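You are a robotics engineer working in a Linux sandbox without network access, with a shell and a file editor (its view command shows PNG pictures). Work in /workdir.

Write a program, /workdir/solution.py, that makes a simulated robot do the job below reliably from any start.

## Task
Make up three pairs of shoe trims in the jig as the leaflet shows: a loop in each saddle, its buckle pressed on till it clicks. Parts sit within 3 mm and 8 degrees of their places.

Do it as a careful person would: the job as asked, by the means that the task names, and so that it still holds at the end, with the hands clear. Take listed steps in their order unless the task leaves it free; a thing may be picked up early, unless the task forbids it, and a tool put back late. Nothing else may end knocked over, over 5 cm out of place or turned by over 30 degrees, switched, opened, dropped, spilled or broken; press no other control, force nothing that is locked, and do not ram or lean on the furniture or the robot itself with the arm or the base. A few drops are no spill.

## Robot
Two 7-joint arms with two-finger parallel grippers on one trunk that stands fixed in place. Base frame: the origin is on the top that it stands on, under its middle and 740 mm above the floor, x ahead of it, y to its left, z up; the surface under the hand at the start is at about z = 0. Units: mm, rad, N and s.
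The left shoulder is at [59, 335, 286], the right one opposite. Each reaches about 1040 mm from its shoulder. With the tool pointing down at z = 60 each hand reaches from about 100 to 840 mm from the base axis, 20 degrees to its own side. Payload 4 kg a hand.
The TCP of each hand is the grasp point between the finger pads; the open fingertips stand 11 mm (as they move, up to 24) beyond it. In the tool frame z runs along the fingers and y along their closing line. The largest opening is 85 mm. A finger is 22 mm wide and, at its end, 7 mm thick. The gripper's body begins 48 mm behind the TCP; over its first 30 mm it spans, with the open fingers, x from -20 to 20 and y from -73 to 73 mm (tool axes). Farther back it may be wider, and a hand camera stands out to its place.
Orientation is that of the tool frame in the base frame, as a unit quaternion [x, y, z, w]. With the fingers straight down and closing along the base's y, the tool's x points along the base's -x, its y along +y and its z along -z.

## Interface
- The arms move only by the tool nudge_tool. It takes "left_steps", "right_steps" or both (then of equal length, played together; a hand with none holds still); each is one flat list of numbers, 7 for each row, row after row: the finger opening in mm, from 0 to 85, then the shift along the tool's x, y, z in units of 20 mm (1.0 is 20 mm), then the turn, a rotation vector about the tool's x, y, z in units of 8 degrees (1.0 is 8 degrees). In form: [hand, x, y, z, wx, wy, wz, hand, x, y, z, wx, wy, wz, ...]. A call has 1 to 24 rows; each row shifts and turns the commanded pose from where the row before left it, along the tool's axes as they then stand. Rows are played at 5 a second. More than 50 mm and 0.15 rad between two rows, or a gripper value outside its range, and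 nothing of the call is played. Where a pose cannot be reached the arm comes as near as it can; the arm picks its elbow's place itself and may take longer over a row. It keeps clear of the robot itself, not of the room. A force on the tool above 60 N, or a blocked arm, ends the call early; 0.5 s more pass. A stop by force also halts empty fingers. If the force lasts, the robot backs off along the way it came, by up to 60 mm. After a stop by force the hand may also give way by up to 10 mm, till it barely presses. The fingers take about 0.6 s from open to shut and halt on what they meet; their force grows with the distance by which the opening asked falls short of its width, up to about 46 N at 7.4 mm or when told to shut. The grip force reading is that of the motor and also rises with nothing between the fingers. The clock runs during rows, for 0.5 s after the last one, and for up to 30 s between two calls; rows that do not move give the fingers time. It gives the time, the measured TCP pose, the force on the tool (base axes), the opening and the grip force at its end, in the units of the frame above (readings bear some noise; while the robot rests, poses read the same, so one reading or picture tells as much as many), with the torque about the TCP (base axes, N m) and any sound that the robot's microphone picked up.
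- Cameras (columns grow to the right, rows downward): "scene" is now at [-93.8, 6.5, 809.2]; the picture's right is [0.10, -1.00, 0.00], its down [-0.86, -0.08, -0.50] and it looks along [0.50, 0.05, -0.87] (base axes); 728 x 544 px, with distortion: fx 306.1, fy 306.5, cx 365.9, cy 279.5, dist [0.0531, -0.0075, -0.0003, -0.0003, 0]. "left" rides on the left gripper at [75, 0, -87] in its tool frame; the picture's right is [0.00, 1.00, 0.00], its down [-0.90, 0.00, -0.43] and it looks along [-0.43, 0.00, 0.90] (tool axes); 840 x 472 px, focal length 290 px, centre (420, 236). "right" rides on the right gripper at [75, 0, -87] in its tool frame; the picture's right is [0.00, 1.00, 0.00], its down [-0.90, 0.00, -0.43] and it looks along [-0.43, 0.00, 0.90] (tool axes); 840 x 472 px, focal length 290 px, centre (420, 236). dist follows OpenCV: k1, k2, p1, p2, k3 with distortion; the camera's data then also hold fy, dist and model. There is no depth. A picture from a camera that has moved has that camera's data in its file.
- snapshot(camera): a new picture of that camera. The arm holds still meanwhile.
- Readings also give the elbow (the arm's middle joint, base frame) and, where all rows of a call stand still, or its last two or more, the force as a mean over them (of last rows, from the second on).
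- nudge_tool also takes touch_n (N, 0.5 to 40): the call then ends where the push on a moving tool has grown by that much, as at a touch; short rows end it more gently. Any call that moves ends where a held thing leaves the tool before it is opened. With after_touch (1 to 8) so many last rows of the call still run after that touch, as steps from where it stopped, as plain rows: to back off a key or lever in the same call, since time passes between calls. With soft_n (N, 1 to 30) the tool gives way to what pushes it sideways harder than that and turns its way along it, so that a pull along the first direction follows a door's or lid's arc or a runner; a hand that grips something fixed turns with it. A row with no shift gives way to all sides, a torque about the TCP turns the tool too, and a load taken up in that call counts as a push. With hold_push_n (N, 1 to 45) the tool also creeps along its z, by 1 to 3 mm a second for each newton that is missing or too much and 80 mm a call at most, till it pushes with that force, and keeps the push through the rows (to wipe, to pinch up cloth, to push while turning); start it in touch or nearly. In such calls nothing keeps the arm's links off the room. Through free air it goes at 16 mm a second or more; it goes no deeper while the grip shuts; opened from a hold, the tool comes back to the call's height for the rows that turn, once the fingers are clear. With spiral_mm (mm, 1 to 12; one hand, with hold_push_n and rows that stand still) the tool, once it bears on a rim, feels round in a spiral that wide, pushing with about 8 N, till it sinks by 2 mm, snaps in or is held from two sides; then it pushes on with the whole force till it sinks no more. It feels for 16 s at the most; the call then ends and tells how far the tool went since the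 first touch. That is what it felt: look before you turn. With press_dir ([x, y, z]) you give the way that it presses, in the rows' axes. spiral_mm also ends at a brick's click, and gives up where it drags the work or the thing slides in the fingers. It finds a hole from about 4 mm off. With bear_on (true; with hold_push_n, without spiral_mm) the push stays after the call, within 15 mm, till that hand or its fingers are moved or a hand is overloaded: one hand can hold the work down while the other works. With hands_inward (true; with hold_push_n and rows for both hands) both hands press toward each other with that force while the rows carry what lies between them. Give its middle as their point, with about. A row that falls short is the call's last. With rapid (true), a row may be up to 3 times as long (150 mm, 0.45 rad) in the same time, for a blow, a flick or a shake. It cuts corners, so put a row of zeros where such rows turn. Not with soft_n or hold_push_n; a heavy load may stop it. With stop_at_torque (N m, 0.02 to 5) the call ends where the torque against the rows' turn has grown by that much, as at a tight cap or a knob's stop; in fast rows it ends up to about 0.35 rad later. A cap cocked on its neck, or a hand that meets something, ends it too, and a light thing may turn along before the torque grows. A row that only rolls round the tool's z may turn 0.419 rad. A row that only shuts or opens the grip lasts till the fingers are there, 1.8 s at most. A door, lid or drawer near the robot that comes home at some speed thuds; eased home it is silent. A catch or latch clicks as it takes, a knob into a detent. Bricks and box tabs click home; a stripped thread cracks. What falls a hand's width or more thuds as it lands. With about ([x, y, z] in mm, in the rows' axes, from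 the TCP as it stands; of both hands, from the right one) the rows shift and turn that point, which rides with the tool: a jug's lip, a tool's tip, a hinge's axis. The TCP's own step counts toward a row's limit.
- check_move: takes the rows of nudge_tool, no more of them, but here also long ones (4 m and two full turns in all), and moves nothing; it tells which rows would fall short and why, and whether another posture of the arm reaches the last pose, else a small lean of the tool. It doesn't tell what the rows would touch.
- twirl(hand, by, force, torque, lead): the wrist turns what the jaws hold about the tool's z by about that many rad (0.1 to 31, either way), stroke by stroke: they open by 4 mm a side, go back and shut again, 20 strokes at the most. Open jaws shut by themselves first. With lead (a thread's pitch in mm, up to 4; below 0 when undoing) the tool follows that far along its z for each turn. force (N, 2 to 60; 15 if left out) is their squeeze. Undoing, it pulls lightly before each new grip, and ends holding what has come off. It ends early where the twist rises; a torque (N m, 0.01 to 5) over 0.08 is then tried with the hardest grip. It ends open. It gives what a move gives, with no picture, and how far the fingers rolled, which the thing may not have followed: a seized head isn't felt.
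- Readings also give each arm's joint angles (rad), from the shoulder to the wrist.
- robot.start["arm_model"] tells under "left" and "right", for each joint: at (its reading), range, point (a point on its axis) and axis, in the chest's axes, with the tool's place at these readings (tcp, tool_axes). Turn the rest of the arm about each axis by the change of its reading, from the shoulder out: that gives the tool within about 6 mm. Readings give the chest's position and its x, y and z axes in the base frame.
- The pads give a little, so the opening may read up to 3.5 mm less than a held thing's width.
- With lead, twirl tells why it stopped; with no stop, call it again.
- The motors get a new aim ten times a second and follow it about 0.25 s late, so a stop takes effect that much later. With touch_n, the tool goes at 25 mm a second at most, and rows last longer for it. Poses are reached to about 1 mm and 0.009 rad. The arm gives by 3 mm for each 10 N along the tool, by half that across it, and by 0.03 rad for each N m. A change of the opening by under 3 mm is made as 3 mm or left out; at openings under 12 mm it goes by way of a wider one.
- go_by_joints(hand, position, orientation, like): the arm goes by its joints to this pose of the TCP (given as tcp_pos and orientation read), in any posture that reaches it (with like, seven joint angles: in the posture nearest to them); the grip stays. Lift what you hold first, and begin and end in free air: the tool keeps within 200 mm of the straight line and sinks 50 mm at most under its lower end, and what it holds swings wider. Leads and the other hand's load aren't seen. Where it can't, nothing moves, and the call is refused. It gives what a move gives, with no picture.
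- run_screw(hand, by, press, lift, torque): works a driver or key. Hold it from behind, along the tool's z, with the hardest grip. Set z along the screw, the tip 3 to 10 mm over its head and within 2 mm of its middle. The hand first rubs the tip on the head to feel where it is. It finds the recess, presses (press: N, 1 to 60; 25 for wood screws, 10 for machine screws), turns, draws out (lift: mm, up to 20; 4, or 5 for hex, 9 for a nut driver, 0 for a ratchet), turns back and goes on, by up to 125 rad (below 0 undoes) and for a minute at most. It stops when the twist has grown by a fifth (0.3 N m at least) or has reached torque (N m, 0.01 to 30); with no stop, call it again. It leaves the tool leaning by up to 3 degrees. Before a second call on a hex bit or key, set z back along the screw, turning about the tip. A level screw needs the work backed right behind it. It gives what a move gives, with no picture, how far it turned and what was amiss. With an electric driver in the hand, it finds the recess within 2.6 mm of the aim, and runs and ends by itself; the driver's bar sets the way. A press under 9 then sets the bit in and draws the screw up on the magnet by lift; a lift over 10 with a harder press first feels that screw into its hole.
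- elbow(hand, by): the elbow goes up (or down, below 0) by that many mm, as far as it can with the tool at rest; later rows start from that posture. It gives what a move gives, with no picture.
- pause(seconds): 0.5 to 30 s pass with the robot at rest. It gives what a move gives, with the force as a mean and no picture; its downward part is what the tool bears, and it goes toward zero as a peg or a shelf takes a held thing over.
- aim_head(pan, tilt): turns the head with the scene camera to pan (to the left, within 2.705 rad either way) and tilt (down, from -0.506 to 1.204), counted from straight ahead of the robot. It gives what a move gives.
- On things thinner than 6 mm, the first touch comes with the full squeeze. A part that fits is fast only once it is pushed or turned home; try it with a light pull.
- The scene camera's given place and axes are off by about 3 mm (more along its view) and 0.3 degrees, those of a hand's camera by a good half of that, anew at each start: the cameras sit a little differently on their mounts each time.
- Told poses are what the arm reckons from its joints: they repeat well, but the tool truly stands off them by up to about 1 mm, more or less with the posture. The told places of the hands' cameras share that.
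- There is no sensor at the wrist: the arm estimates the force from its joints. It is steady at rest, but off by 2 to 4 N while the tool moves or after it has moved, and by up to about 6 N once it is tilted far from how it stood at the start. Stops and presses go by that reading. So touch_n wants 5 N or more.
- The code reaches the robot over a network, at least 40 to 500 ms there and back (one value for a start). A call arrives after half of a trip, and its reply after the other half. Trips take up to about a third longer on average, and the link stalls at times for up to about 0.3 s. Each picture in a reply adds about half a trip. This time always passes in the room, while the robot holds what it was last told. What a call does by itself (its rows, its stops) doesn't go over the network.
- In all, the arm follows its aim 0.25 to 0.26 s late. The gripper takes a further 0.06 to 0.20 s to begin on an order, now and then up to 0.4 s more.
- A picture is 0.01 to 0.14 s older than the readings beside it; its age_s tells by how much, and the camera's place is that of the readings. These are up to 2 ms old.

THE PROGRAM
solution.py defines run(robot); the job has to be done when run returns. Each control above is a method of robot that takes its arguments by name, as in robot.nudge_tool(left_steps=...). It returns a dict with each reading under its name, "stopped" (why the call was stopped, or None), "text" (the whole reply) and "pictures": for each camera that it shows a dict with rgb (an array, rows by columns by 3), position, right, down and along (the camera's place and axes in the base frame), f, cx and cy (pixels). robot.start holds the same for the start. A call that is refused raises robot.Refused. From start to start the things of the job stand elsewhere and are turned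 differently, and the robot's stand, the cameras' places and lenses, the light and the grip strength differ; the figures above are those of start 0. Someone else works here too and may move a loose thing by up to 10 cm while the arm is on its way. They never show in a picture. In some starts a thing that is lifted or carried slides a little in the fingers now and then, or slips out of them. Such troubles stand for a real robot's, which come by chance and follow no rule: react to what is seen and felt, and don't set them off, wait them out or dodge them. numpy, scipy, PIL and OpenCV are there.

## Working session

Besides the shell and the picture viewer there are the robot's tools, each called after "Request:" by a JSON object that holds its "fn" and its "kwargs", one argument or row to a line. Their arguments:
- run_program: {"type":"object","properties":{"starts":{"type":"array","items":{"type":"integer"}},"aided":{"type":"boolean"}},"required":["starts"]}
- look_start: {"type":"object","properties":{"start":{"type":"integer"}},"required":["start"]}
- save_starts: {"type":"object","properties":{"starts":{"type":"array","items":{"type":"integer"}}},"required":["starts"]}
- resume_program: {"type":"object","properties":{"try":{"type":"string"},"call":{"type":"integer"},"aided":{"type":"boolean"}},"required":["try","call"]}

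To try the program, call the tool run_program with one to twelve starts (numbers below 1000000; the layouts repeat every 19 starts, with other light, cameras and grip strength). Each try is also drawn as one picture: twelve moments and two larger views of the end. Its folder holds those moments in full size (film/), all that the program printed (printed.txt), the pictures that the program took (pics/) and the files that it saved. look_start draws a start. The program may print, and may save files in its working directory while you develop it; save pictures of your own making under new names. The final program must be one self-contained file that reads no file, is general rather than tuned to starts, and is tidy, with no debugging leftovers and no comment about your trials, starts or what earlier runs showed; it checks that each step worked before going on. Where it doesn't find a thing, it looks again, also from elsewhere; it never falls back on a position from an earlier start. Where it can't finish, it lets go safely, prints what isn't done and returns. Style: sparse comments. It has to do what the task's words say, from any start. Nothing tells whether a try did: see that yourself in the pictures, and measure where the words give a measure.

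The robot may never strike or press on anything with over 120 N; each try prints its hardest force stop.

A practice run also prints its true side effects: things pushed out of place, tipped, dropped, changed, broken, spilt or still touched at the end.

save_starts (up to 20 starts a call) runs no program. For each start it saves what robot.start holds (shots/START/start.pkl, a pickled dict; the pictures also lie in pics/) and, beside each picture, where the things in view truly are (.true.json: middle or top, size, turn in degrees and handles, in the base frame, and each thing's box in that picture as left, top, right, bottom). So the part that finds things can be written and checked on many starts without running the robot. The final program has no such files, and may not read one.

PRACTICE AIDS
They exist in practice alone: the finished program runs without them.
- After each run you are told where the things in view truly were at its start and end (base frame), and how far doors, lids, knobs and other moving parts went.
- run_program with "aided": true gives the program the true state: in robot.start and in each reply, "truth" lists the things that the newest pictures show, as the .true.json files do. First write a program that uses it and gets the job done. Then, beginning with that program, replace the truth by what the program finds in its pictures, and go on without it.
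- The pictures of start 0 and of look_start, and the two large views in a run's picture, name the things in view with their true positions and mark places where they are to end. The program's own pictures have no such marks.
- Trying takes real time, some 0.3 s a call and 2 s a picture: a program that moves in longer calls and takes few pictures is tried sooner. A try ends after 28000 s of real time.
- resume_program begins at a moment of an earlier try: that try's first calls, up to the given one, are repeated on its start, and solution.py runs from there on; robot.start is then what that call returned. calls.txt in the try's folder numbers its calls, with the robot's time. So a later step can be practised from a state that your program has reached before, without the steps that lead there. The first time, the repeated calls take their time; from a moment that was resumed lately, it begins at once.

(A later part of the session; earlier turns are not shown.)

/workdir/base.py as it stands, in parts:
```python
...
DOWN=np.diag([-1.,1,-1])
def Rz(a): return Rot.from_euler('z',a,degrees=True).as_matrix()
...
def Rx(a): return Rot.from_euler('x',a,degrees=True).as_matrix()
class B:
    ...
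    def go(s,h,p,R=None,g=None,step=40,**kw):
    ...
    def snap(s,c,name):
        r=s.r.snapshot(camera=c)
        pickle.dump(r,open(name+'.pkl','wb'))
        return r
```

View /workdir/v/a.png

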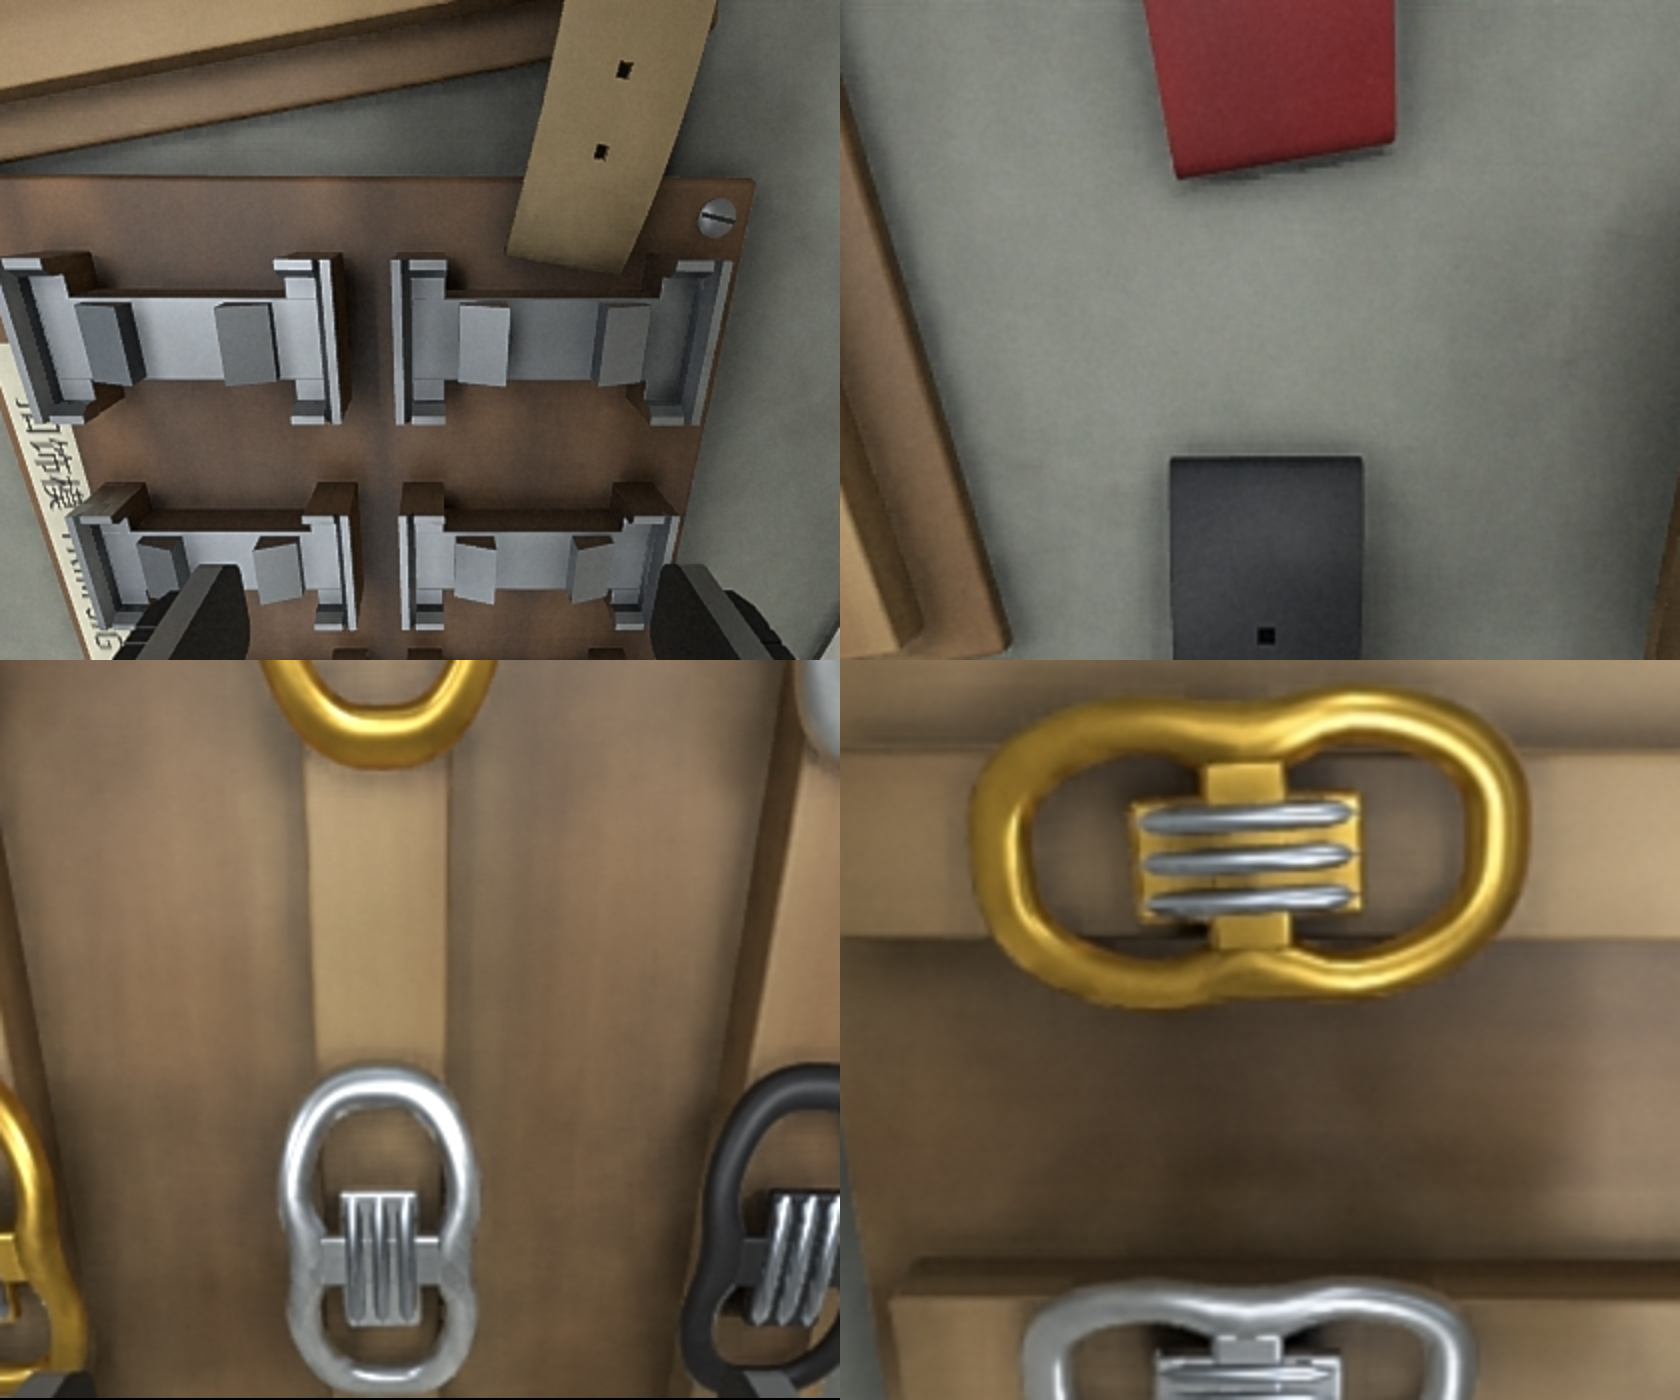

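```bash
cd /workdir; cat > ex2.py <<'E'
def look(b,h,target,d,up,dist,px=0):
    # camera of hand h looks along d at target
    d=np.array(d,float); d/=np.linalg.norm(d)
    dn=np.array(up,float); dn-=d*(dn@d); dn/=np.linalg.norm(dn)
    C=np.stack([np.cross(dn,d),dn,d],1)
    T=np.array([[0,1,0],[-0.9031,0,-0.4295],[-0.4295,0,0.9031]]).T
    R=C@T.T
    R=Rot.from_matrix(R).as_matrix()
    p=np.array(target)-d*dist-R@np.array([75,0,-87])
    return p,R
def run(robot):
    b=B(robot)
    b.go('right',[350,-380,280],DOWN)
    b.go('left',[300,250,200],DOWN)
    for g in (85,70,55,40,29,15,0):
        b.go('left',[440,250,40],DOWN,g=g); b.go('left',[440,250,32],DOWN)
        b.go('left',[440,250,0],DOWN,step=3,touch_n=6)
        b.last=robot.pause(seconds=0.5); print('TOUCH',g,b.last['left_tcp_pos'],b.last['left_ft_force'],b.last['left_grip_width'])
        b.go('left',[440,250,45],DOWN)
        b.snap('left',f'fing{g}')
    b.go('left',[400,280,100],DOWN,g=55)
    b.go('left',[368,330,60],DOWN); b.snap('left','loop_pre')
    b.go('left',[368,330,25],DOWN); b.snap('left','loop_pre2')
    b.go('left',[368,330,25],DOWN,g=24); print(b.last['text']); b.snap('left','loop_g')
    b.go('left',[368,330,120],DOWN); b.snap('left','loop_held')
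    b.go('left',[330,100,220],Rx(-90)@DOWN); 
    # loop now at y=80, underside faces -y
    p,R=look(b,'right',[330,81,220],[0,1,-0.0],[0,0,1],190)
    print(p)
    b.go('right',p,R); b.snap('right','lv_under')
    b.go('right',[330,-200,250],R)
    b.go('left',[330,100,220],DOWN); 
    p,R=look(b,'right',[330,100,195],[0,1,-0.15],[0,0,1],230)
    b.go('right',p,R); b.snap('right','lv_side')
    b.go('left',[330,100,220],Rz(-60)@DOWN);  b.snap('right','lv_side2')
    b.go('left',[330,250,220],DOWN);
    b.go('right',[300,-263,200],Rz(-9)@DOWN,g=50)
    b.go('right',[302,-263,70]); b.snap('right','b_pre')
    b.go('right',[302,-263,40]); b.snap('right','b_pre2')
    b.go('right',[302,-263,40],g=15); print(b.last['text']); b.snap('right','b_g')
    b.go('right',[302,-263,150]); b.snap('right','b_held')
    b.go('left',[368,330,60],DOWN);b.go('left',[368,330,26],DOWN);b.go('left',[368,330,26],DOWN,g=50);b.go('left',[368,330,200],DOWN,g=85)
    b.go('right',[330,-100,220],DOWN)
    p,R=look(b,'left',[330,-100,190],[0,-1,-0.0],[0,0,1],200)
    b.go('left',p,R); b.snap('left','bv_side')
    b.go('right',[330,-100,220],Rz(90)@DOWN); b.snap('left','bv_end')
    b.go('right',[330,-100,220],Rz(45)@DOWN); b.snap('left','bv_45')
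    b.go('right',[330,-100,220],DOWN)
    b.go('right',[330,-100,200],Rx(45)@DOWN); b.snap('left','bv_under45')
    b.go('right',[330,-110,190],Rx(80)@DOWN); b.snap('left','bv_under')
E
cat base.py ex2.py > solution.py
```

```text
(no output)
```

Request:
{"fn": "run_program", "kwargs": {
  "starts": [0]
}}

```text
start 0: the program ran to its end; ended at 105 s after 88 calls; force stops 0; side effects: tj buckle silver1 is still touched; sw brown is still touched; picture: runs/003_start0/film.png
truly, at the start (base frame, mm): slotted loop middle [364.0, 112.0, 21.0], turned -100.0 degrees; slotted loop middle [374.0, 234.0, 15.0], turned -141.0 degrees; slotted loop middle [222.0, -106.0, 12.0], turned 19.0 degrees; slotted loop middle [368.0, 330.0, 6.0], turned 0.0 degrees; slotted loop middle [274.0, 214.0, 24.0], turned 145.0 degrees; slotted loop middle [265.0, 328.0, 6.0], turned -172.0 degrees; pronged buckle middle [203.0, -307.0, 23.0], turned -12.0 degrees; pronged buckle middle [313.0, -204.0, 23.0], turned -11.0 degrees; pronged buckle middle [224.0, -189.0, 23.0], turned -10.0 degrees; pronged buckle middle [302.0, -263.0, 23.0], turned -9.0 degrees; pronged buckle middle [214.0, -248.0, 23.0], turned -8.0 degrees; pronged buckle middle [292.0, -322.0, 23.0], turned -7.0 degrees; leaflet middle [562.0, -81.0, 133.0], turned -100.0 degrees; buckle rest middle [258.0, -255.0, 9.0], turned -100.0 degrees; loop rest middle [285.0, 194.0, 9.0], turned -81.0 degrees; gauge peg middle [355.0, 416.0, 45.0], turned -90.0 degrees
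truly, at the end (base frame, mm): slotted loop middle [364.0, 112.0, 21.0], turned -100.0 degrees; slotted loop middle [374.0, 234.0, 15.0], turned -141.0 degrees; slotted loop middle [222.0, -106.0, 12.0], turned 19.0 degrees; slotted loop middle [368.0, 330.0, 6.0], turned 0.0 degrees; slotted loop middle [274.0, 214.0, 24.0], turned 145.0 degrees; slotted loop middle [265.0, 328.0, 6.0], turned -172.0 degrees; pronged buckle middle [203.0, -307.0, 23.0], turned -12.0 degrees; pronged buckle middle [313.0, -204.0, 23.0], turned -11.0 degrees; pronged buckle middle [224.0, -189.0, 23.0], turned -10.0 degrees; pronged buckle middle [330.0, -92.0, 186.0], turned 0.0 degrees; pronged buckle middle [214.0, -248.0, 23.0], turned -8.0 degrees; pronged buckle middle [292.0, -322.0, 23.0], turned -7.0 degrees; buckle rest middle [258.0, -255.0, 9.0], turned -100.0 degrees; leaflet middle [562.0, -81.0, 133.0], turned -100.0 degrees; loop rest middle [285.0, 194.0, 9.0], turned -81.0 degrees
-0.11  0.01 -0.52] F [0.9, 0.1, 2.0] w 49.9 None t 76.8 []
right to [ 302. -263.   70.] err [-0.3  0.2 -0.2] [-0.11  0.01  0.23] F [0.8, -0.7, 0.1] w 49.9 None t 78.3 []
right to [ 302. -263.   40.] err [-0.1  0.   0.1] [0. 0. 0.] F [0.2, -1.4, 0.5] w 49.9 None t 79.3 []
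right to [ 302. -263.   40.] err [0.2 0.1 0.2] [ 0.1  -0.12  0.  ] F [-0.2, -1.1, 0.7] w 28.3 None t 80.6 []
time: 80.6
left_tcp_pos: [329.7, 250.0, 219.3]
left_orientation: [0.002, 1.0, 0.002, 0.002]
left_ft_force: [0.4, -2.7, -1.6]
left_torque: [0.49, 0.1, -0.1]
left_grip_width: 26.5
left_grasp_force: 13.2
left_joint angles: [-0.901, 0.435, -1.553, 2.093, 0.499, 1.096, 2.25]
left_elbow: [156.9, 472.0, 670.0]
right_tcp_pos: [302.2, -262.9, 40.2]
right_orientation: [0.081, 0.997, -0.001, 0.001]
right_ft_force: [-0.2, -1.1, 0.7]
right_torque: [0.17, -0.09, -0.02]
right_grip_width: 28.3
right_grasp_force: 46.3
right_joint angles: [-0.538, 1.485, -1.752, 2.452, 1.375, 1.621, 1.051]
right_elbow: [413.0, -555.0, 328.0]
right joints allow a turn about the tool's z of: [6.283, -2.094]
chest position: [-0.1, 0.2, 285.9]
chest axes: [[1.0, 0.0, 0.0], [0.0, 1.0, 0.0], [0.0, 0.0, 1.0]]
head pan, tilt: [0.098, 1.049]
right to [ 302. -263.  150.] err [ 0.1 -0.2  0.7] [0. 0. 0.] F [-0.4, -0.4, 1.3] w 28.3 None t 82.1 []
left to [368. 330.  60.] err [-0.6 -0.2 -0.7] [-0.34  0.34  0.34] F [-1.9, -0.7, -1.8] w 26.5 None t 83.8 []
left to [368. 330.  26.] err [0.8 0.1 0.3] [-0.23 -0.34 -0.23] F [-1.6, 0.3, -1.7] w 26.5 None t 84.7 []
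left to [368. 330.  26.] err [-0.2 -0.5  0.2] [0.23 0.   0.11] F [-0.6, 0.3, -1.8] w 50.4 None t 86.0 []
left to [368. 330. 200.] err [-0.6 -0.3  0. ] [ 0.11 -0.23  0.11] F [1.0, -0.6, -1.2] w 85.3 None t 87.6 []
right to [ 330. -100.  220.] err [ 0.3 -0.1 -0.1] [ 0.23  0.11 -0.23] F [0.9, -0.6, 2.5] w 28.3 None t 89.2 []
left to [330.  -10.8 220.4] err [-0.5  0.3  1.2] [-0.36  0.3  -0.28] F [-1.4, 1.7, 0.8] w 85.3 None t 92.8 []
right to [ 330. -100.  220.] err [ 0.7 -0.5 -0.2] [-0.24  0.08  0.16] F [-0.4, 0.1, 1.4] w 28.3 None t 96.1 []
right to [ 330. -100.  220.] err [-0.2  0.4 -0.5] [-0.06 -0.15  0.28] F [0.4, -1.1, 1.3] w 28.3 None t 98.5 []
right to [ 330. -100.  220.] err [ 0.1 -0.6  0.8] [ 0.23  0.   -0.23] F [1.1, -1.4, -0.1] w 28.3 None t 100.8 []
right to [ 330. -100.  200.] err [-0.2 -0.4 -0.3] [ 0.03  0.04 -0.11] F [0.7, 0.0, -0.3] w 28.3 None t 102.8 []
right to [ 330. -110.  190.] err [-0.1  0.5 -0.4] [-0.14  0.18  0.15] F [0.3, 0.7, 2.6] w 28.3 None t 104.6 []
```

```bash
cd /workdir; grep -E 'TOUCH' runs/003_start0/printed.txt; grep -E '^(left|right) to' runs/003_start0/printed.txt | sed -n '3,6p;30,48p' | cut -c1-260; python3 - <<'E'
import pickle,glob,cv2,numpy as np
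from PIL import Image
def L(n): 
    r=pickle.load(open(f'runs/003_start0/{n}.pkl','rb')); return Image.fromarray(list(r['pictures'].values())[0]['rgb'])
W=Image.new('RGB',(1680,1416))
for k,n in enumerate(['loop_held','lv_under','lv_side','b_held','bv_side','bv_under45']):
    W.paste(L(n),(k%2*840,k//2*472))
W.save('v/a.png')
E
```

```text
TOUCH 85 [440.5, 249.7, 10.8] [1.0, -1.4, 0.5] 85.3
TOUCH 70 [440.3, 249.9, 16.2] [1.6, -0.4, -0.3] 70.5
TOUCH 55 [440.6, 250.1, 19.9] [0.3, -1.4, 1.4] 55.1
TOUCH 40 [440.5, 251.0, 22.3] [-2.9, -2.4, -1.3] 40.3
TOUCH 29 [439.9, 250.2, 23.5] [-0.6, -2.7, 2.2] 29.1
TOUCH 15 [439.9, 250.4, 24.1] [-1.7, -1.9, -1.9] 15.1
TOUCH 0 [440.2, 249.8, 23.8] [0.3, -0.3, 0.3] 0.0
left to [440. 250.  40.] err [-0.2 -1.1 -0.4] [-0.11  0.23  0.  ] F [-1.1, -1.3, -1.5] w 85.3 None t 4.8 []
left to [440. 250.  32.] err [ 0.   0.1 -0.4] [0.   0.11 0.  ] F [-1.4, -1.1, 1.1] w 85.3 None t 5.6 []
left to [440. 250.   0.] err [ 0.6 -0.4 10.8] [ 0.   -0.46  0.  ] F [1.0, -1.4, 1.0] w 85.3 stopped in row 10 (left hand): the force on the tool changed by as much as was asked; the commanded pose now lies on the row's line, as far along as the tool got t 8.2 
left to [440. 250.  45.] err [-0.4  0.9  0.3] [0.   0.11 0.  ] F [1.7, -2.2, -1.2] w 85.3 None t 10.2 []
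left to [440. 250.  45.] err [-0.3  0.1 -0.3] [ 0.   -0.11 -0.11] F [-0.6, -0.8, -1.6] w 0.0 None t 46.1 []
left to [400. 280. 100.] err [ 0.1 -0.1  0.2] [0.   0.23 0.34] F [0.7, -1.3, -0.1] w 54.9 None t 47.3 []
left to [368. 330.  60.] err [ 0.  -0.4  0.3] [ 0.11 -0.11 -0.11] F [-1.4, -0.4, -1.6] w 54.9 None t 48.3 []
left to [368. 330.  25.] err [0.5 0.8 0.6] [ 0.23  0.   -0.11] F [0.9, 0.3, -0.8] w 54.9 None t 49.3 []
left to [368. 330.  25.] err [ 0.2 -0.5  0. ] [-0.23 -0.23  0.34] F [0.0, 0.9, 2.8] w 26.8 None t 50.8 []
left to [368. 330. 120.] err [-0.3  0.1 -0.5] [0.   0.34 0.  ] F [-0.1, 0.2, -1.3] w 26.5 None t 52.1 []
left to [330. 100. 220.] err [-0.6 -0.5  0.5] [-0.   -0.16 -0.  ] F [-1.6, 0.0, 0.6] w 26.5 None t 55.4 []
right to [330.    1.8 250.4] err [-0.6  0.8  0.3] [ 0.18 -0.02  0.18] F [1.8, -0.2, 1.2] w 85.3 None t 59.1 []
right to [ 330. -200.  250.] err [-0.2 -1.2  1.2] [-0.22 -0.11  0.03] F [1.8, 1.6, 1.7] w 85.3 None t 62.4 []
left to [330. 100. 220.] err [-0.1 -0.8  0.4] [ 0.    0.23 -0.11] F [2.0, 1.2, -1.1] w 26.5 None t 65.6 []
right to [330.  -13.4 242.7] err [ 0.9  0.2 -0.6] [ 0.14  0.22 -0.07] F [1.0, -0.5, 1.6] w 85.3 None t 68.0 []
left to [330. 100. 220.] err [ 0.2  0.2 -0.4] [ 0.06  0.1  -0.1 ] F [-0.3, -0.7, 0.5] w 26.5 None t 70.6 []
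left to [330. 250. 220.] err [-0.3  0.3 -0.6] [ 0.11 -0.23  0.  ] F [0.2, -2.5, -1.7] w 26.5 None t 73.2 []
right to [ 300. -263.  200.] err [-0.7 -0.1  0.4] [-0.11  0.01 -0.52] F [0.9, 0.1, 2.0] w 49.9 None t 76.8 []
right to [ 302. -263.   70.] err [-0.3  0.2 -0.2] [-0.11  0.01  0.23] F [0.8, -0.7, 0.1] w 49.9 None t 78.3 []
right to [ 302. -263.   40.] err [-0.1  0.   0.1] [0. 0. 0.] F [0.2, -1.4, 0.5] w 49.9 None t 79.3 []
right to [ 302. -263.   40.] err [0.2 0.1 0.2] [ 0.1  -0.12  0.  ] F [-0.2, -1.1, 0.7] w 28.3 None t 80.6 []
right to [ 302. -263.  150.] err [ 0.1 -0.2  0.7] [0. 0. 0.] F [-0.4, -0.4, 1.3] w 28.3 None t 82.1 []
left to [368. 330.  60.] err [-0.6 -0.2 -0.7] [-0.34  0.34  0.34] F [-1.9, -0.7, -1.8] w 26.5 None t 83.8 []
```

View /workdir/v/a.png

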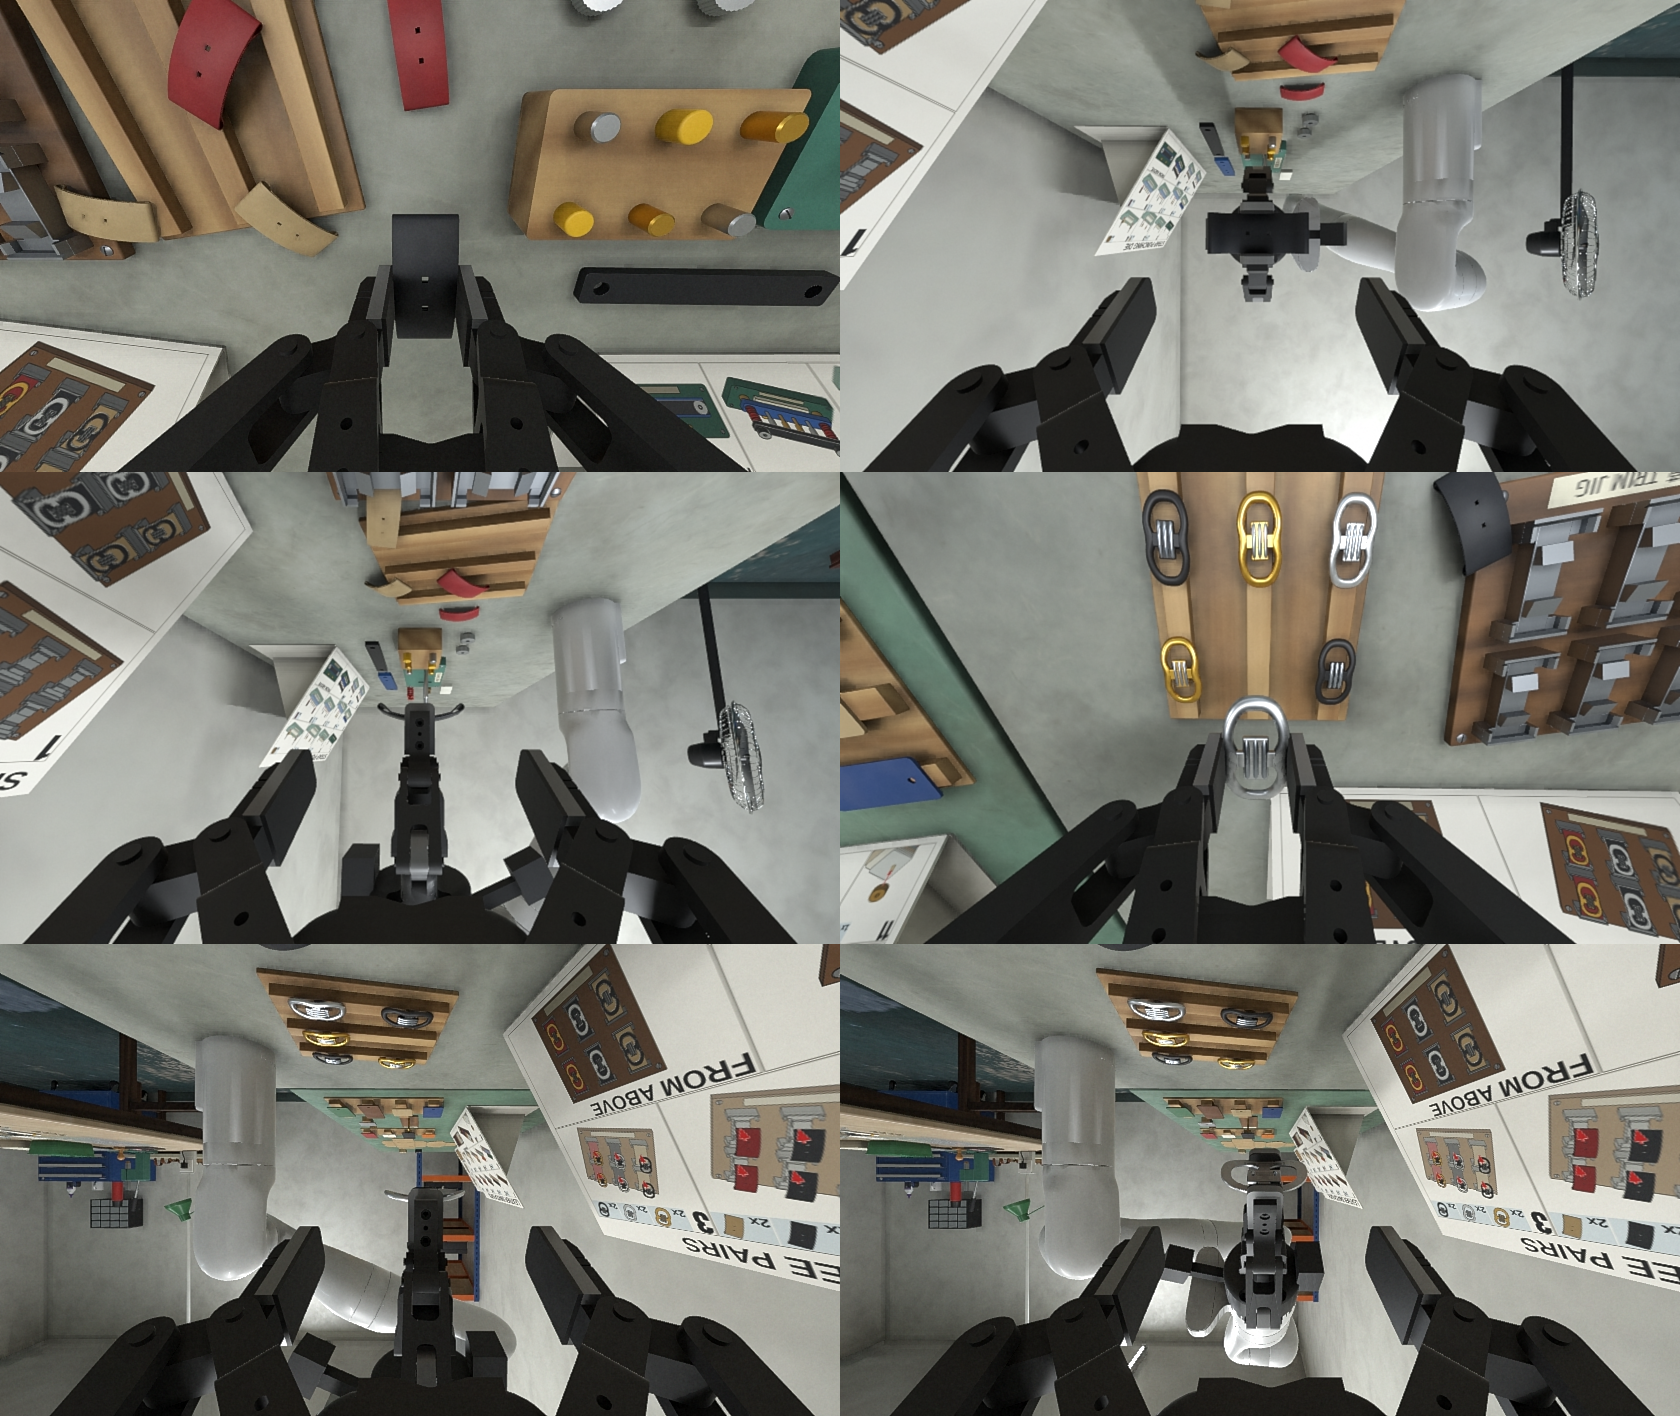

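View /workdir/runs/003_start0/film/11_105s.png

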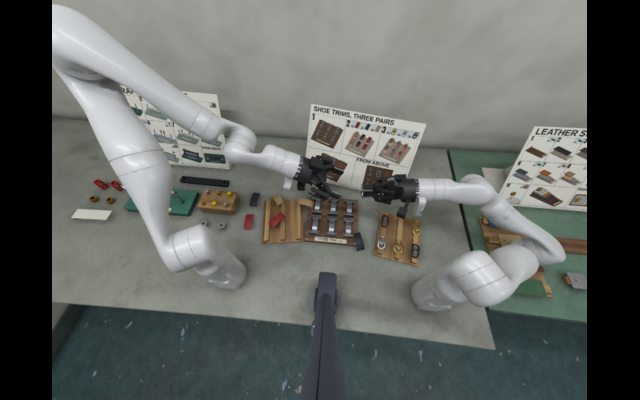

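```bash
cd /workdir; python3 - <<'E'
import pickle,glob,cv2,numpy as np
from PIL import Image
def L(n,cx=420,cy=245,g=0.6): 
    r=pickle.load(open(f'runs/003_start0/{n}.pkl','rb')); a=list(r['pictures'].values())[0]['rgb']
    a=(255*(a/255.)**g).astype('u1')
    return Image.fromarray(a).crop((cx-56,cy-35,cx+56,cy+35)).resize((560,350),Image.BICUBIC)
W=Image.new('RGB',(1680,1050))
for k,n in enumerate(['lv_under','lv_side','lv_side2','bv_side','bv_end','bv_45','bv_under45','bv_under']):
    W.paste(L(n),(k%3*560,k//3*350))
W.save('v/a.png')
E
```

```text
(no output)
```

View /workdir/v/a.png

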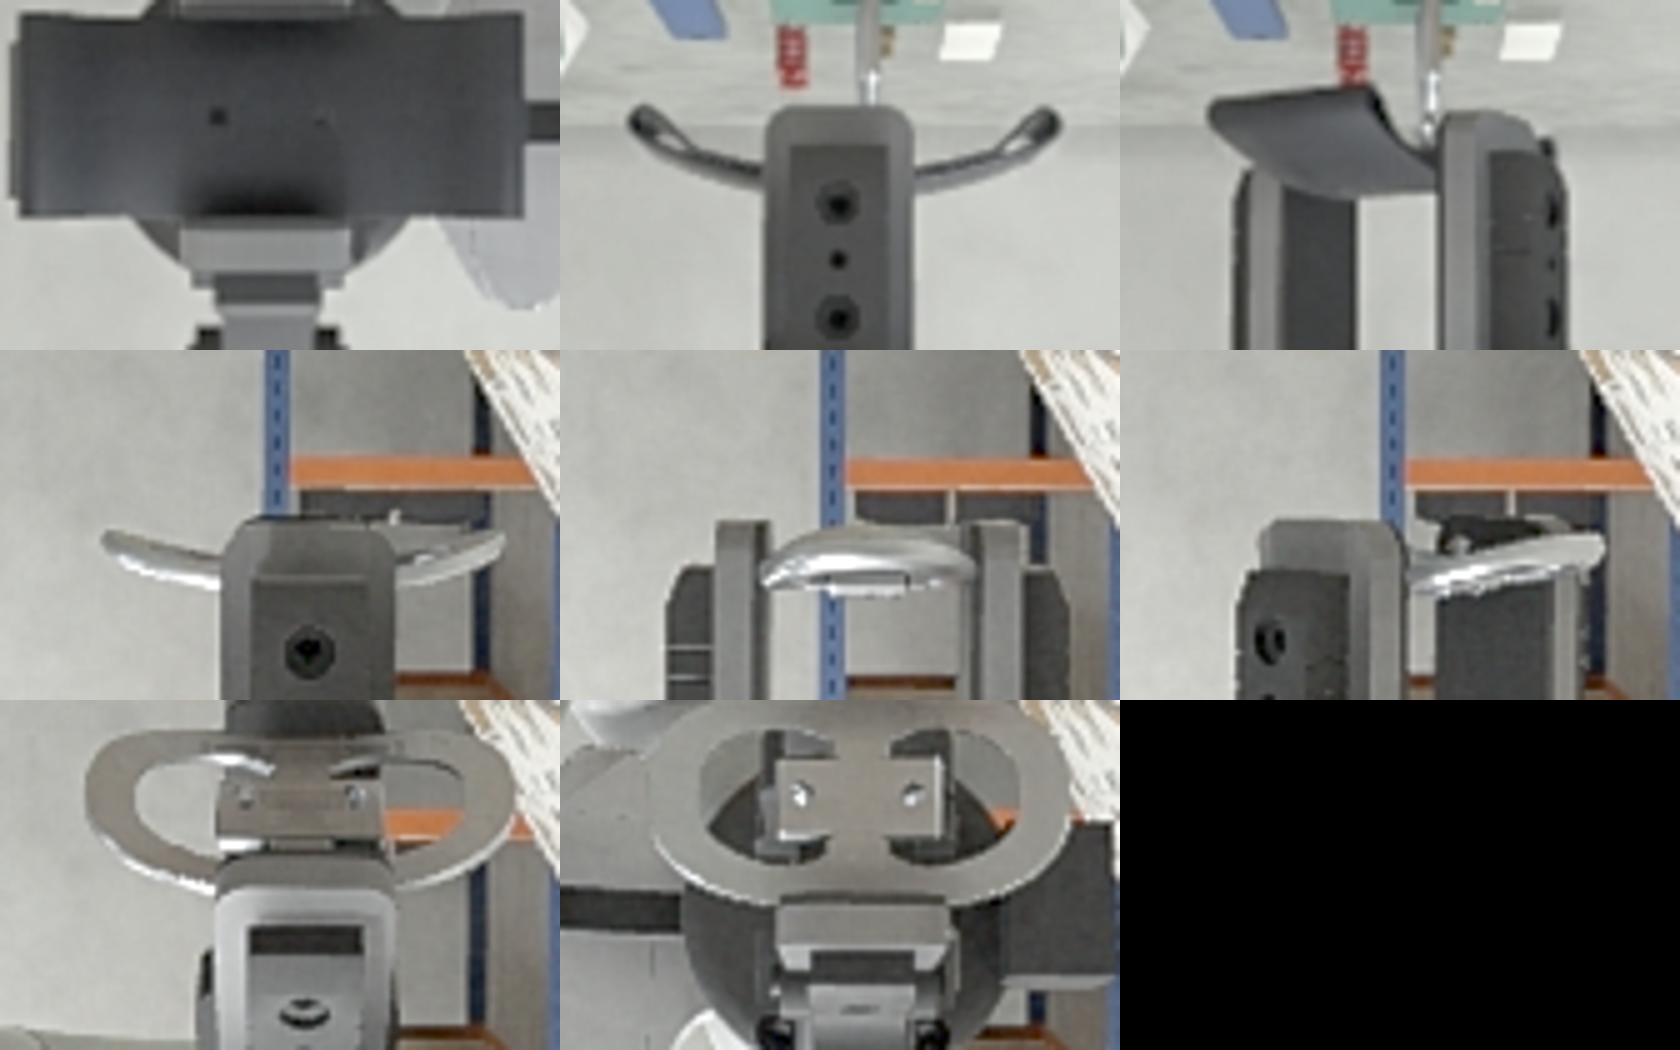

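Request:
{"fn": "save_starts", "kwargs": {
  "starts": [19,20,39,58,36,1017]
}}

```text
shots/19: start.pkl, pics/000_scene.true.json, pics/000_right.true.json, pics/000_left.true.json
shots/20: start.pkl, pics/000_scene.true.json, pics/000_right.true.json, pics/000_left.true.json
shots/39: start.pkl, pics/000_scene.true.json, pics/000_right.true.json, pics/000_left.true.json
shots/58: start.pkl, pics/000_scene.true.json, pics/000_right.true.json, pics/000_left.true.json
shots/36: start.pkl, pics/000_scene.true.json, pics/000_right.true.json, pics/000_left.true.json
shots/1017: start.pkl, pics/000_scene.true.json, pics/000_right.true.json, pics/000_left.true.json
```

```bash
cd /workdir; python3 - <<'E'
import pickle,json,numpy as np
from PIL import Image
for i in [0,19,1,20,39,58,17,36,10,1017]:
    s=pickle.load(open(f'shots/{i}/start.pkl','rb'))
    t=json.load(open(f'shots/{i}/pics/000_scene.true.json'))
    print(i,s['left_tcp_pos'],s['pictures']['scene']['f'],[(tuple(int(x) for x in th['centre']),int(th['yaw']),th['tilt']) for th in t['things'] if 'slotted' in th['name']])
from scipy.spatial.transform import Rotation as Rot
for i in range(8):
    s=pickle.load(open(f'shots/{i}/start.pkl','rb'))
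    for h in ('left','right'):
        R=Rot.from_quat(s[h+'_orientation']).as_matrix(); p=s['pictures'][h]
        print(i,h,(R.T@(p['position']-s[h+'_tcp_pos'])).round(1),(R.T@p['along']).round(4),(R.T@p['right']).round(4),p['f'],p['cx'],p['cy'])
W=Image.new('RGB',(420*5,236*4))
for i in range(19):
    s=pickle.load(open(f'shots/{i}/start.pkl','rb'))
    W.paste(Image.fromarray(s['pictures']['left']['rgb']).resize((420,236),Image.LANCZOS),(i%5*420,i//5*236))
W.save('v/a.png')
E
```

```text
0 [428.4, 166.4, 317.9] 306.1 [((364, 112, 21), -100, 6), ((374, 234, 15), -141, 17), ((222, -106, 12), 19, 11), ((368, 330, 6), 0, 0), ((274, 214, 24), 145, 0), ((265, 328, 6), -172, 0)]
19 [443.4, 121.6, 304.3] 377.4 [((364, 112, 21), -100, 6), ((374, 234, 15), -141, 17), ((222, -106, 12), 19, 11), ((368, 330, 6), 0, 0), ((274, 214, 24), 145, 0), ((265, 328, 6), -172, 0)]
1 [521.9, 417.1, 315.4] 275.3 [((167, 132, 6), 88, 178), ((208, 238, 9), 158, 13), ((353, 213, 12), 179, 153), ((168, 397, 6), -167, 0), ((443, 381, 6), -35, 0), ((206, 37, 18), -92, 0)]
20 [485.0, 468.0, 337.2] 304.1 [((167, 132, 6), 88, 178), ((208, 238, 9), 158, 13), ((353, 213, 12), 179, 153), ((168, 397, 6), -167, 0), ((443, 381, 6), -35, 0), ((206, 37, 18), -92, 0)]
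39 [518.2, 387.1, 309.4] 346.3 [((167, 132, 6), 88, 178), ((208, 238, 9), 158, 13), ((353, 213, 12), 179, 153), ((168, 397, 6), -167, 0), ((443, 381, 6), -35, 0), ((206, 37, 18), -92, 0)]
58 [535.9, 518.0, 252.2] 273.3 [((167, 132, 6), 88, 178), ((208, 238, 9), 158, 13), ((353, 213, 12), 179, 153), ((168, 397, 6), -167, 0), ((443, 381, 6), -35, 0), ((206, 37, 18), -92, 0)]
17 [457.4, 44.9, 270.8] 331.7 [((168, 172, 6), 79, 0), ((307, 240, 18), -23, 11), ((365, 337, 9), -116, 12), ((415, -14, 13), 89, 34), ((449, 289, 6), 1, 0), ((220, 290, 15), 68, 5)]
36 [456.6, 51.9, 274.0] 335.2 [((168, 172, 6), 79, 0), ((307, 240, 18), -23, 11), ((365, 337, 9), -116, 12), ((415, -14, 13), 89, 34), ((449, 289, 6), 1, 0), ((220, 290, 15), 68, 5)]
10 [421.6, 183.7, 259.2] 377.4 [((301, 282, 24), 26, 0), ((426, 207, 6), 72, 0), ((167, 367, 6), 29, 0), ((173, 119, 6), -98, 0), ((332, 366, 10), -179, 15), ((323, -68, 15), 84, 6)]
1017 [439.9, 132.7, 276.0] 320.4 [((301, 282, 24), 26, 0), ((426, 207, 6), 72, 0), ((167, 367, 6), 29, 0), ((173, 119, 6), -98, 0), ((332, 366, 10), -179, 15), ((323, -68, 15), 84, 6)]
0 left [ 74.3   0.4 -87.7] [-4.295e-01 -6.000e-04  9.031e-01] [-8.e-04  1.e+00  3.e-04] 289.6 420.0 236.0
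0 right [ 76.3  -0.3 -87.2] [-4.304e-01  4.000e-04  9.026e-01] [ 1.e-04  1.e+00 -4.e-04] 289.6 420.0 236.0
1 left [ 75.3   0.2 -87.7] [-0.4303 -0.0019  0.9027] [-0.001   1.      0.0015] 289.6 420.0 236.0
1 right [ 74.   -0.4 -87.4] [-0.4299 -0.0016  0.9028] [2.0e-04 1.0e+00 1.9e-03] 289.6 420.0 236.0
2 left [ 74.8  -0.6 -87.6] [-4.296e-01 -1.000e-04  9.030e-01] [-3.e-04  1.e+00 -1.e-04] 289.6 420.0 236.0
2 right [ 75.3   1.5 -87.1] [-0.4298 -0.0011  0.9029] [-9.e-04  1.e+00  9.e-04] 289.6 420.0 236.0
3 left [ 74.5  -0.  -87.4] [-0.4314  0.0018  0.9022] [ 8.0e-04  1.0e+00 -1.5e-03] 289.6 420.0 236.0
3 right [ 76.2   0.4 -87.3] [-0.4303  0.0019  0.9027] [ 0.0021  1.     -0.0012] 289.6 420.0 236.0
4 left [ 74.8   0.  -87.5] [-4.305e-01 -3.000e-04  9.026e-01] [-4.e-04  1.e+00  2.e-04] 289.6 420.0 236.0
4 right [ 76.1  -0.2 -87.5] [-0.4306 -0.0018  0.9026] [-0.0012  1.      0.0015] 289.6 420.0 236.0
5 left [ 75.1   0.9 -87.5] [-0.4297 -0.0014  0.9029] [-1.5e-03  1.0e+00  8.0e-04] 289.6 420.0 236.0
5 right [ 75.4  -1.  -87.1] [-4.295e-01 -8.000e-04  9.030e-01] [-1.8e-03  1.0e+00 -1.0e-04] 289.6 420.0 236.0
6 left [ 75.4  -0.5 -87.7] [-4.310e-01 -2.000e-04  9.024e-01] [-1.8e-03  1.0e+00 -7.0e-04] 289.6 420.0 236.0
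6 right [ 74.3   1.  -87.4] [-4.308e-01  9.000e-04  9.025e-01] [-0.001   1.     -0.0014] 289.6 420.0 236.0
7 left [ 75.3   0.7 -87.5] [-4.309e-01  4.000e-04  9.024e-01] [ 1.e-04  1.e+00 -3.e-04] 289.6 420.0 236.0
7 right [ 75.7  -1.  -87.1] [-4.314e-01  9.000e-04  9.022e-01] [ 1.5e-03  1.0e+00 -3.0e-04] 289.6 420.0 236.0
```

View /workdir/v/a.png

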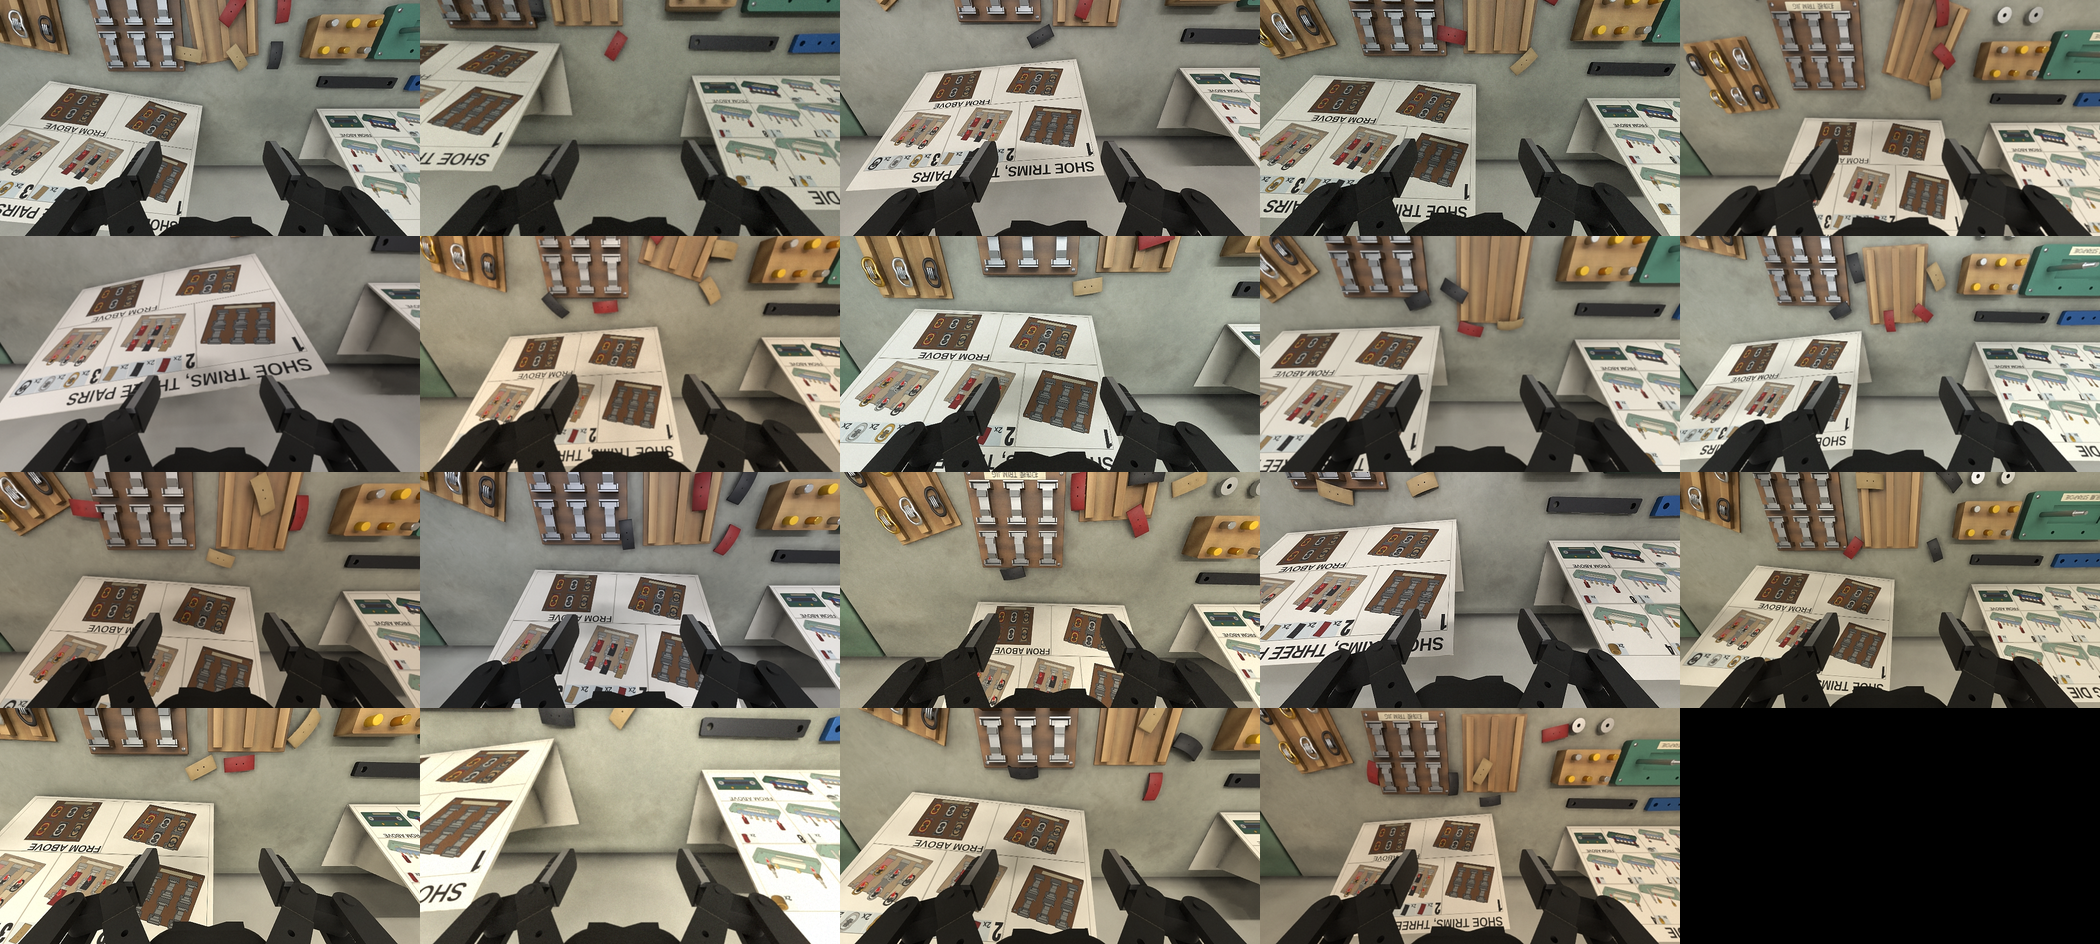

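```bash
cd /workdir; python3 - <<'E'
import pickle,json,numpy as np,cv2
from PIL import Image
from scipy.spatial.transform import Rotation as Rot
def edge(prof):
    d=np.abs(np.diff(prof)); k=d.argmax(); a=max(k-2,0); w=d[a:k+3]; return a+0.5+(w*np.arange(len(w))).sum()/w.sum()
for i in [0,1,2,3,4,5,6,7,8,9,10,11]:
    s=pickle.load(open(f'shots/{i}/start.pkl','rb'))
    for h in ('left','right'):
        R=Rot.from_quat(s[h+'_orientation']).as_matrix(); p=s['pictures'][h]
        g=np.log(p['rgb'].mean(2)+15)
        top=410+edge(g[410:455,350:375].mean(1))
        l=300+edge(g[300:312,300:340].mean(0)); r=505+edge(g[300:312,505:545].mean(0))
        def pr(P):
            q=R@np.array(P)+s[h+'_tcp_pos']-p['position']; return 420+p['f']*(q@p['right'])/(q@p['along']),236+p['f']*(q@p['down'])/(q@p['along'])
        print(i,h,'seen body top %.1f l %.1f r %.1f'%(top,l,r),' told', np.round(pr([20,0,-48]),1),np.round(pr([0,-42.5,11]),1),np.round(pr([0,42.5,11]),1), s[h+'_grip_width'])
E
```

```text
0 left seen body top 433.6 l 322.9 r 525.9  told [418.3 392.5] [317.6 295.2] [521.  295.1] 85.3
0 right seen body top 424.1 l 315.5 r 515.4  told [421.5 400.6] [319.4 299.3] [522.  299.3] 85.3
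1 left seen body top 433.4 l 317.3 r 522.2  told [419.6 395.5] [318.8 296.8] [521.4 296.8] 85.3
1 right seen body top 416.9 l 313.6 r 526.3  told [422.5 392.7] [319.5 294.7] [523.6 295. ] 85.3
2 left seen body top 440.5 l 315.4 r 522.0  told [423.  394.6] [319.9 296.2] [523.  296.2] 85.3
2 right seen body top 425.4 l 317.9 r 517.4  told [413.2 398.3] [315.1 297.8] [518.7 297.7] 85.3
3 left seen body top 424.6 l 315.4 r 516.3  told [419.7 393.8] [317.8 295.3] [521.3 295.3] 85.0
3 right seen body top 442.4 l 317.0 r 524.1  told [417.  400.2] [316.9 299. ] [519.5 299.2] 85.0
4 left seen body top 434.1 l 316.6 r 523.7  told [420.1 394.7] [318.5 296.1] [521.8 296. ] 85.1
4 right seen body top 433.7 l 319.2 r 521.0  told [421.6 398.8] [320.  298.5] [522.3 298.5] 85.1
5 left seen body top 422.8 l 333.6 r 519.1  told [416.2 396. ] [316.8 297. ] [519.9 296.8] 85.2
5 right seen body top 425.2 l 317.6 r 516.6  told [425.6 398.8] [321.1 298.3] [524.6 298. ] 85.2
6 left seen body top 430.4 l 317.1 r 523.6  told [422.7 395.6] [320.  296.9] [522.6 296.6] 85.1
6 right seen body top 437.3 l 315.7 r 518.8  told [415.3 393.4] [315.7 295.3] [519.4 295. ] 85.1
7 left seen body top 430.7 l 321.0 r 520.3  told [416.5 395.8] [316.8 296.8] [519.6 296.7] 85.2
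7 right seen body top 436.1 l 315.6 r 520.2  told [424.2 399.3] [320.3 298.1] [523.5 298.3] 85.2
8 left seen body top 420.1 l 320.6 r 519.6  told [422.4 394.3] [319.6 296. ] [522.2 296. ] 85.2
8 right seen body top 421.4 l 319.7 r 519.6  told [413.5 396.2] [314.4 296.2] [518.3 296.2] 85.2
9 left seen body top 427.1 l 318.1 r 518.3  told [421.  394.6] [318.8 295.7] [522.3 295.8] 85.1
9 right seen body top 421.0 l 318.2 r 510.2  told [419.1 398. ] [318.1 297.9] [520.9 298. ] 85.1
10 left seen body top 430.6 l 323.0 r 524.5  told [418.9 395.9] [318.7 297. ] [520.7 297. ] 85.1
10 right seen body top 435.5 l 323.1 r 526.2  told [423.2 393.1] [319.5 294.4] [523.8 294.6] 85.1
11 left seen body top 438.0 l 316.7 r 520.8  told [418.  394.6] [317.3 296.1] [520.7 296.1] 85.1
11 right seen body top 420.0 l 323.9 r 520.8  told [421.  400.7] [319.3 299.5] [521.9 299.7] 85.1
```

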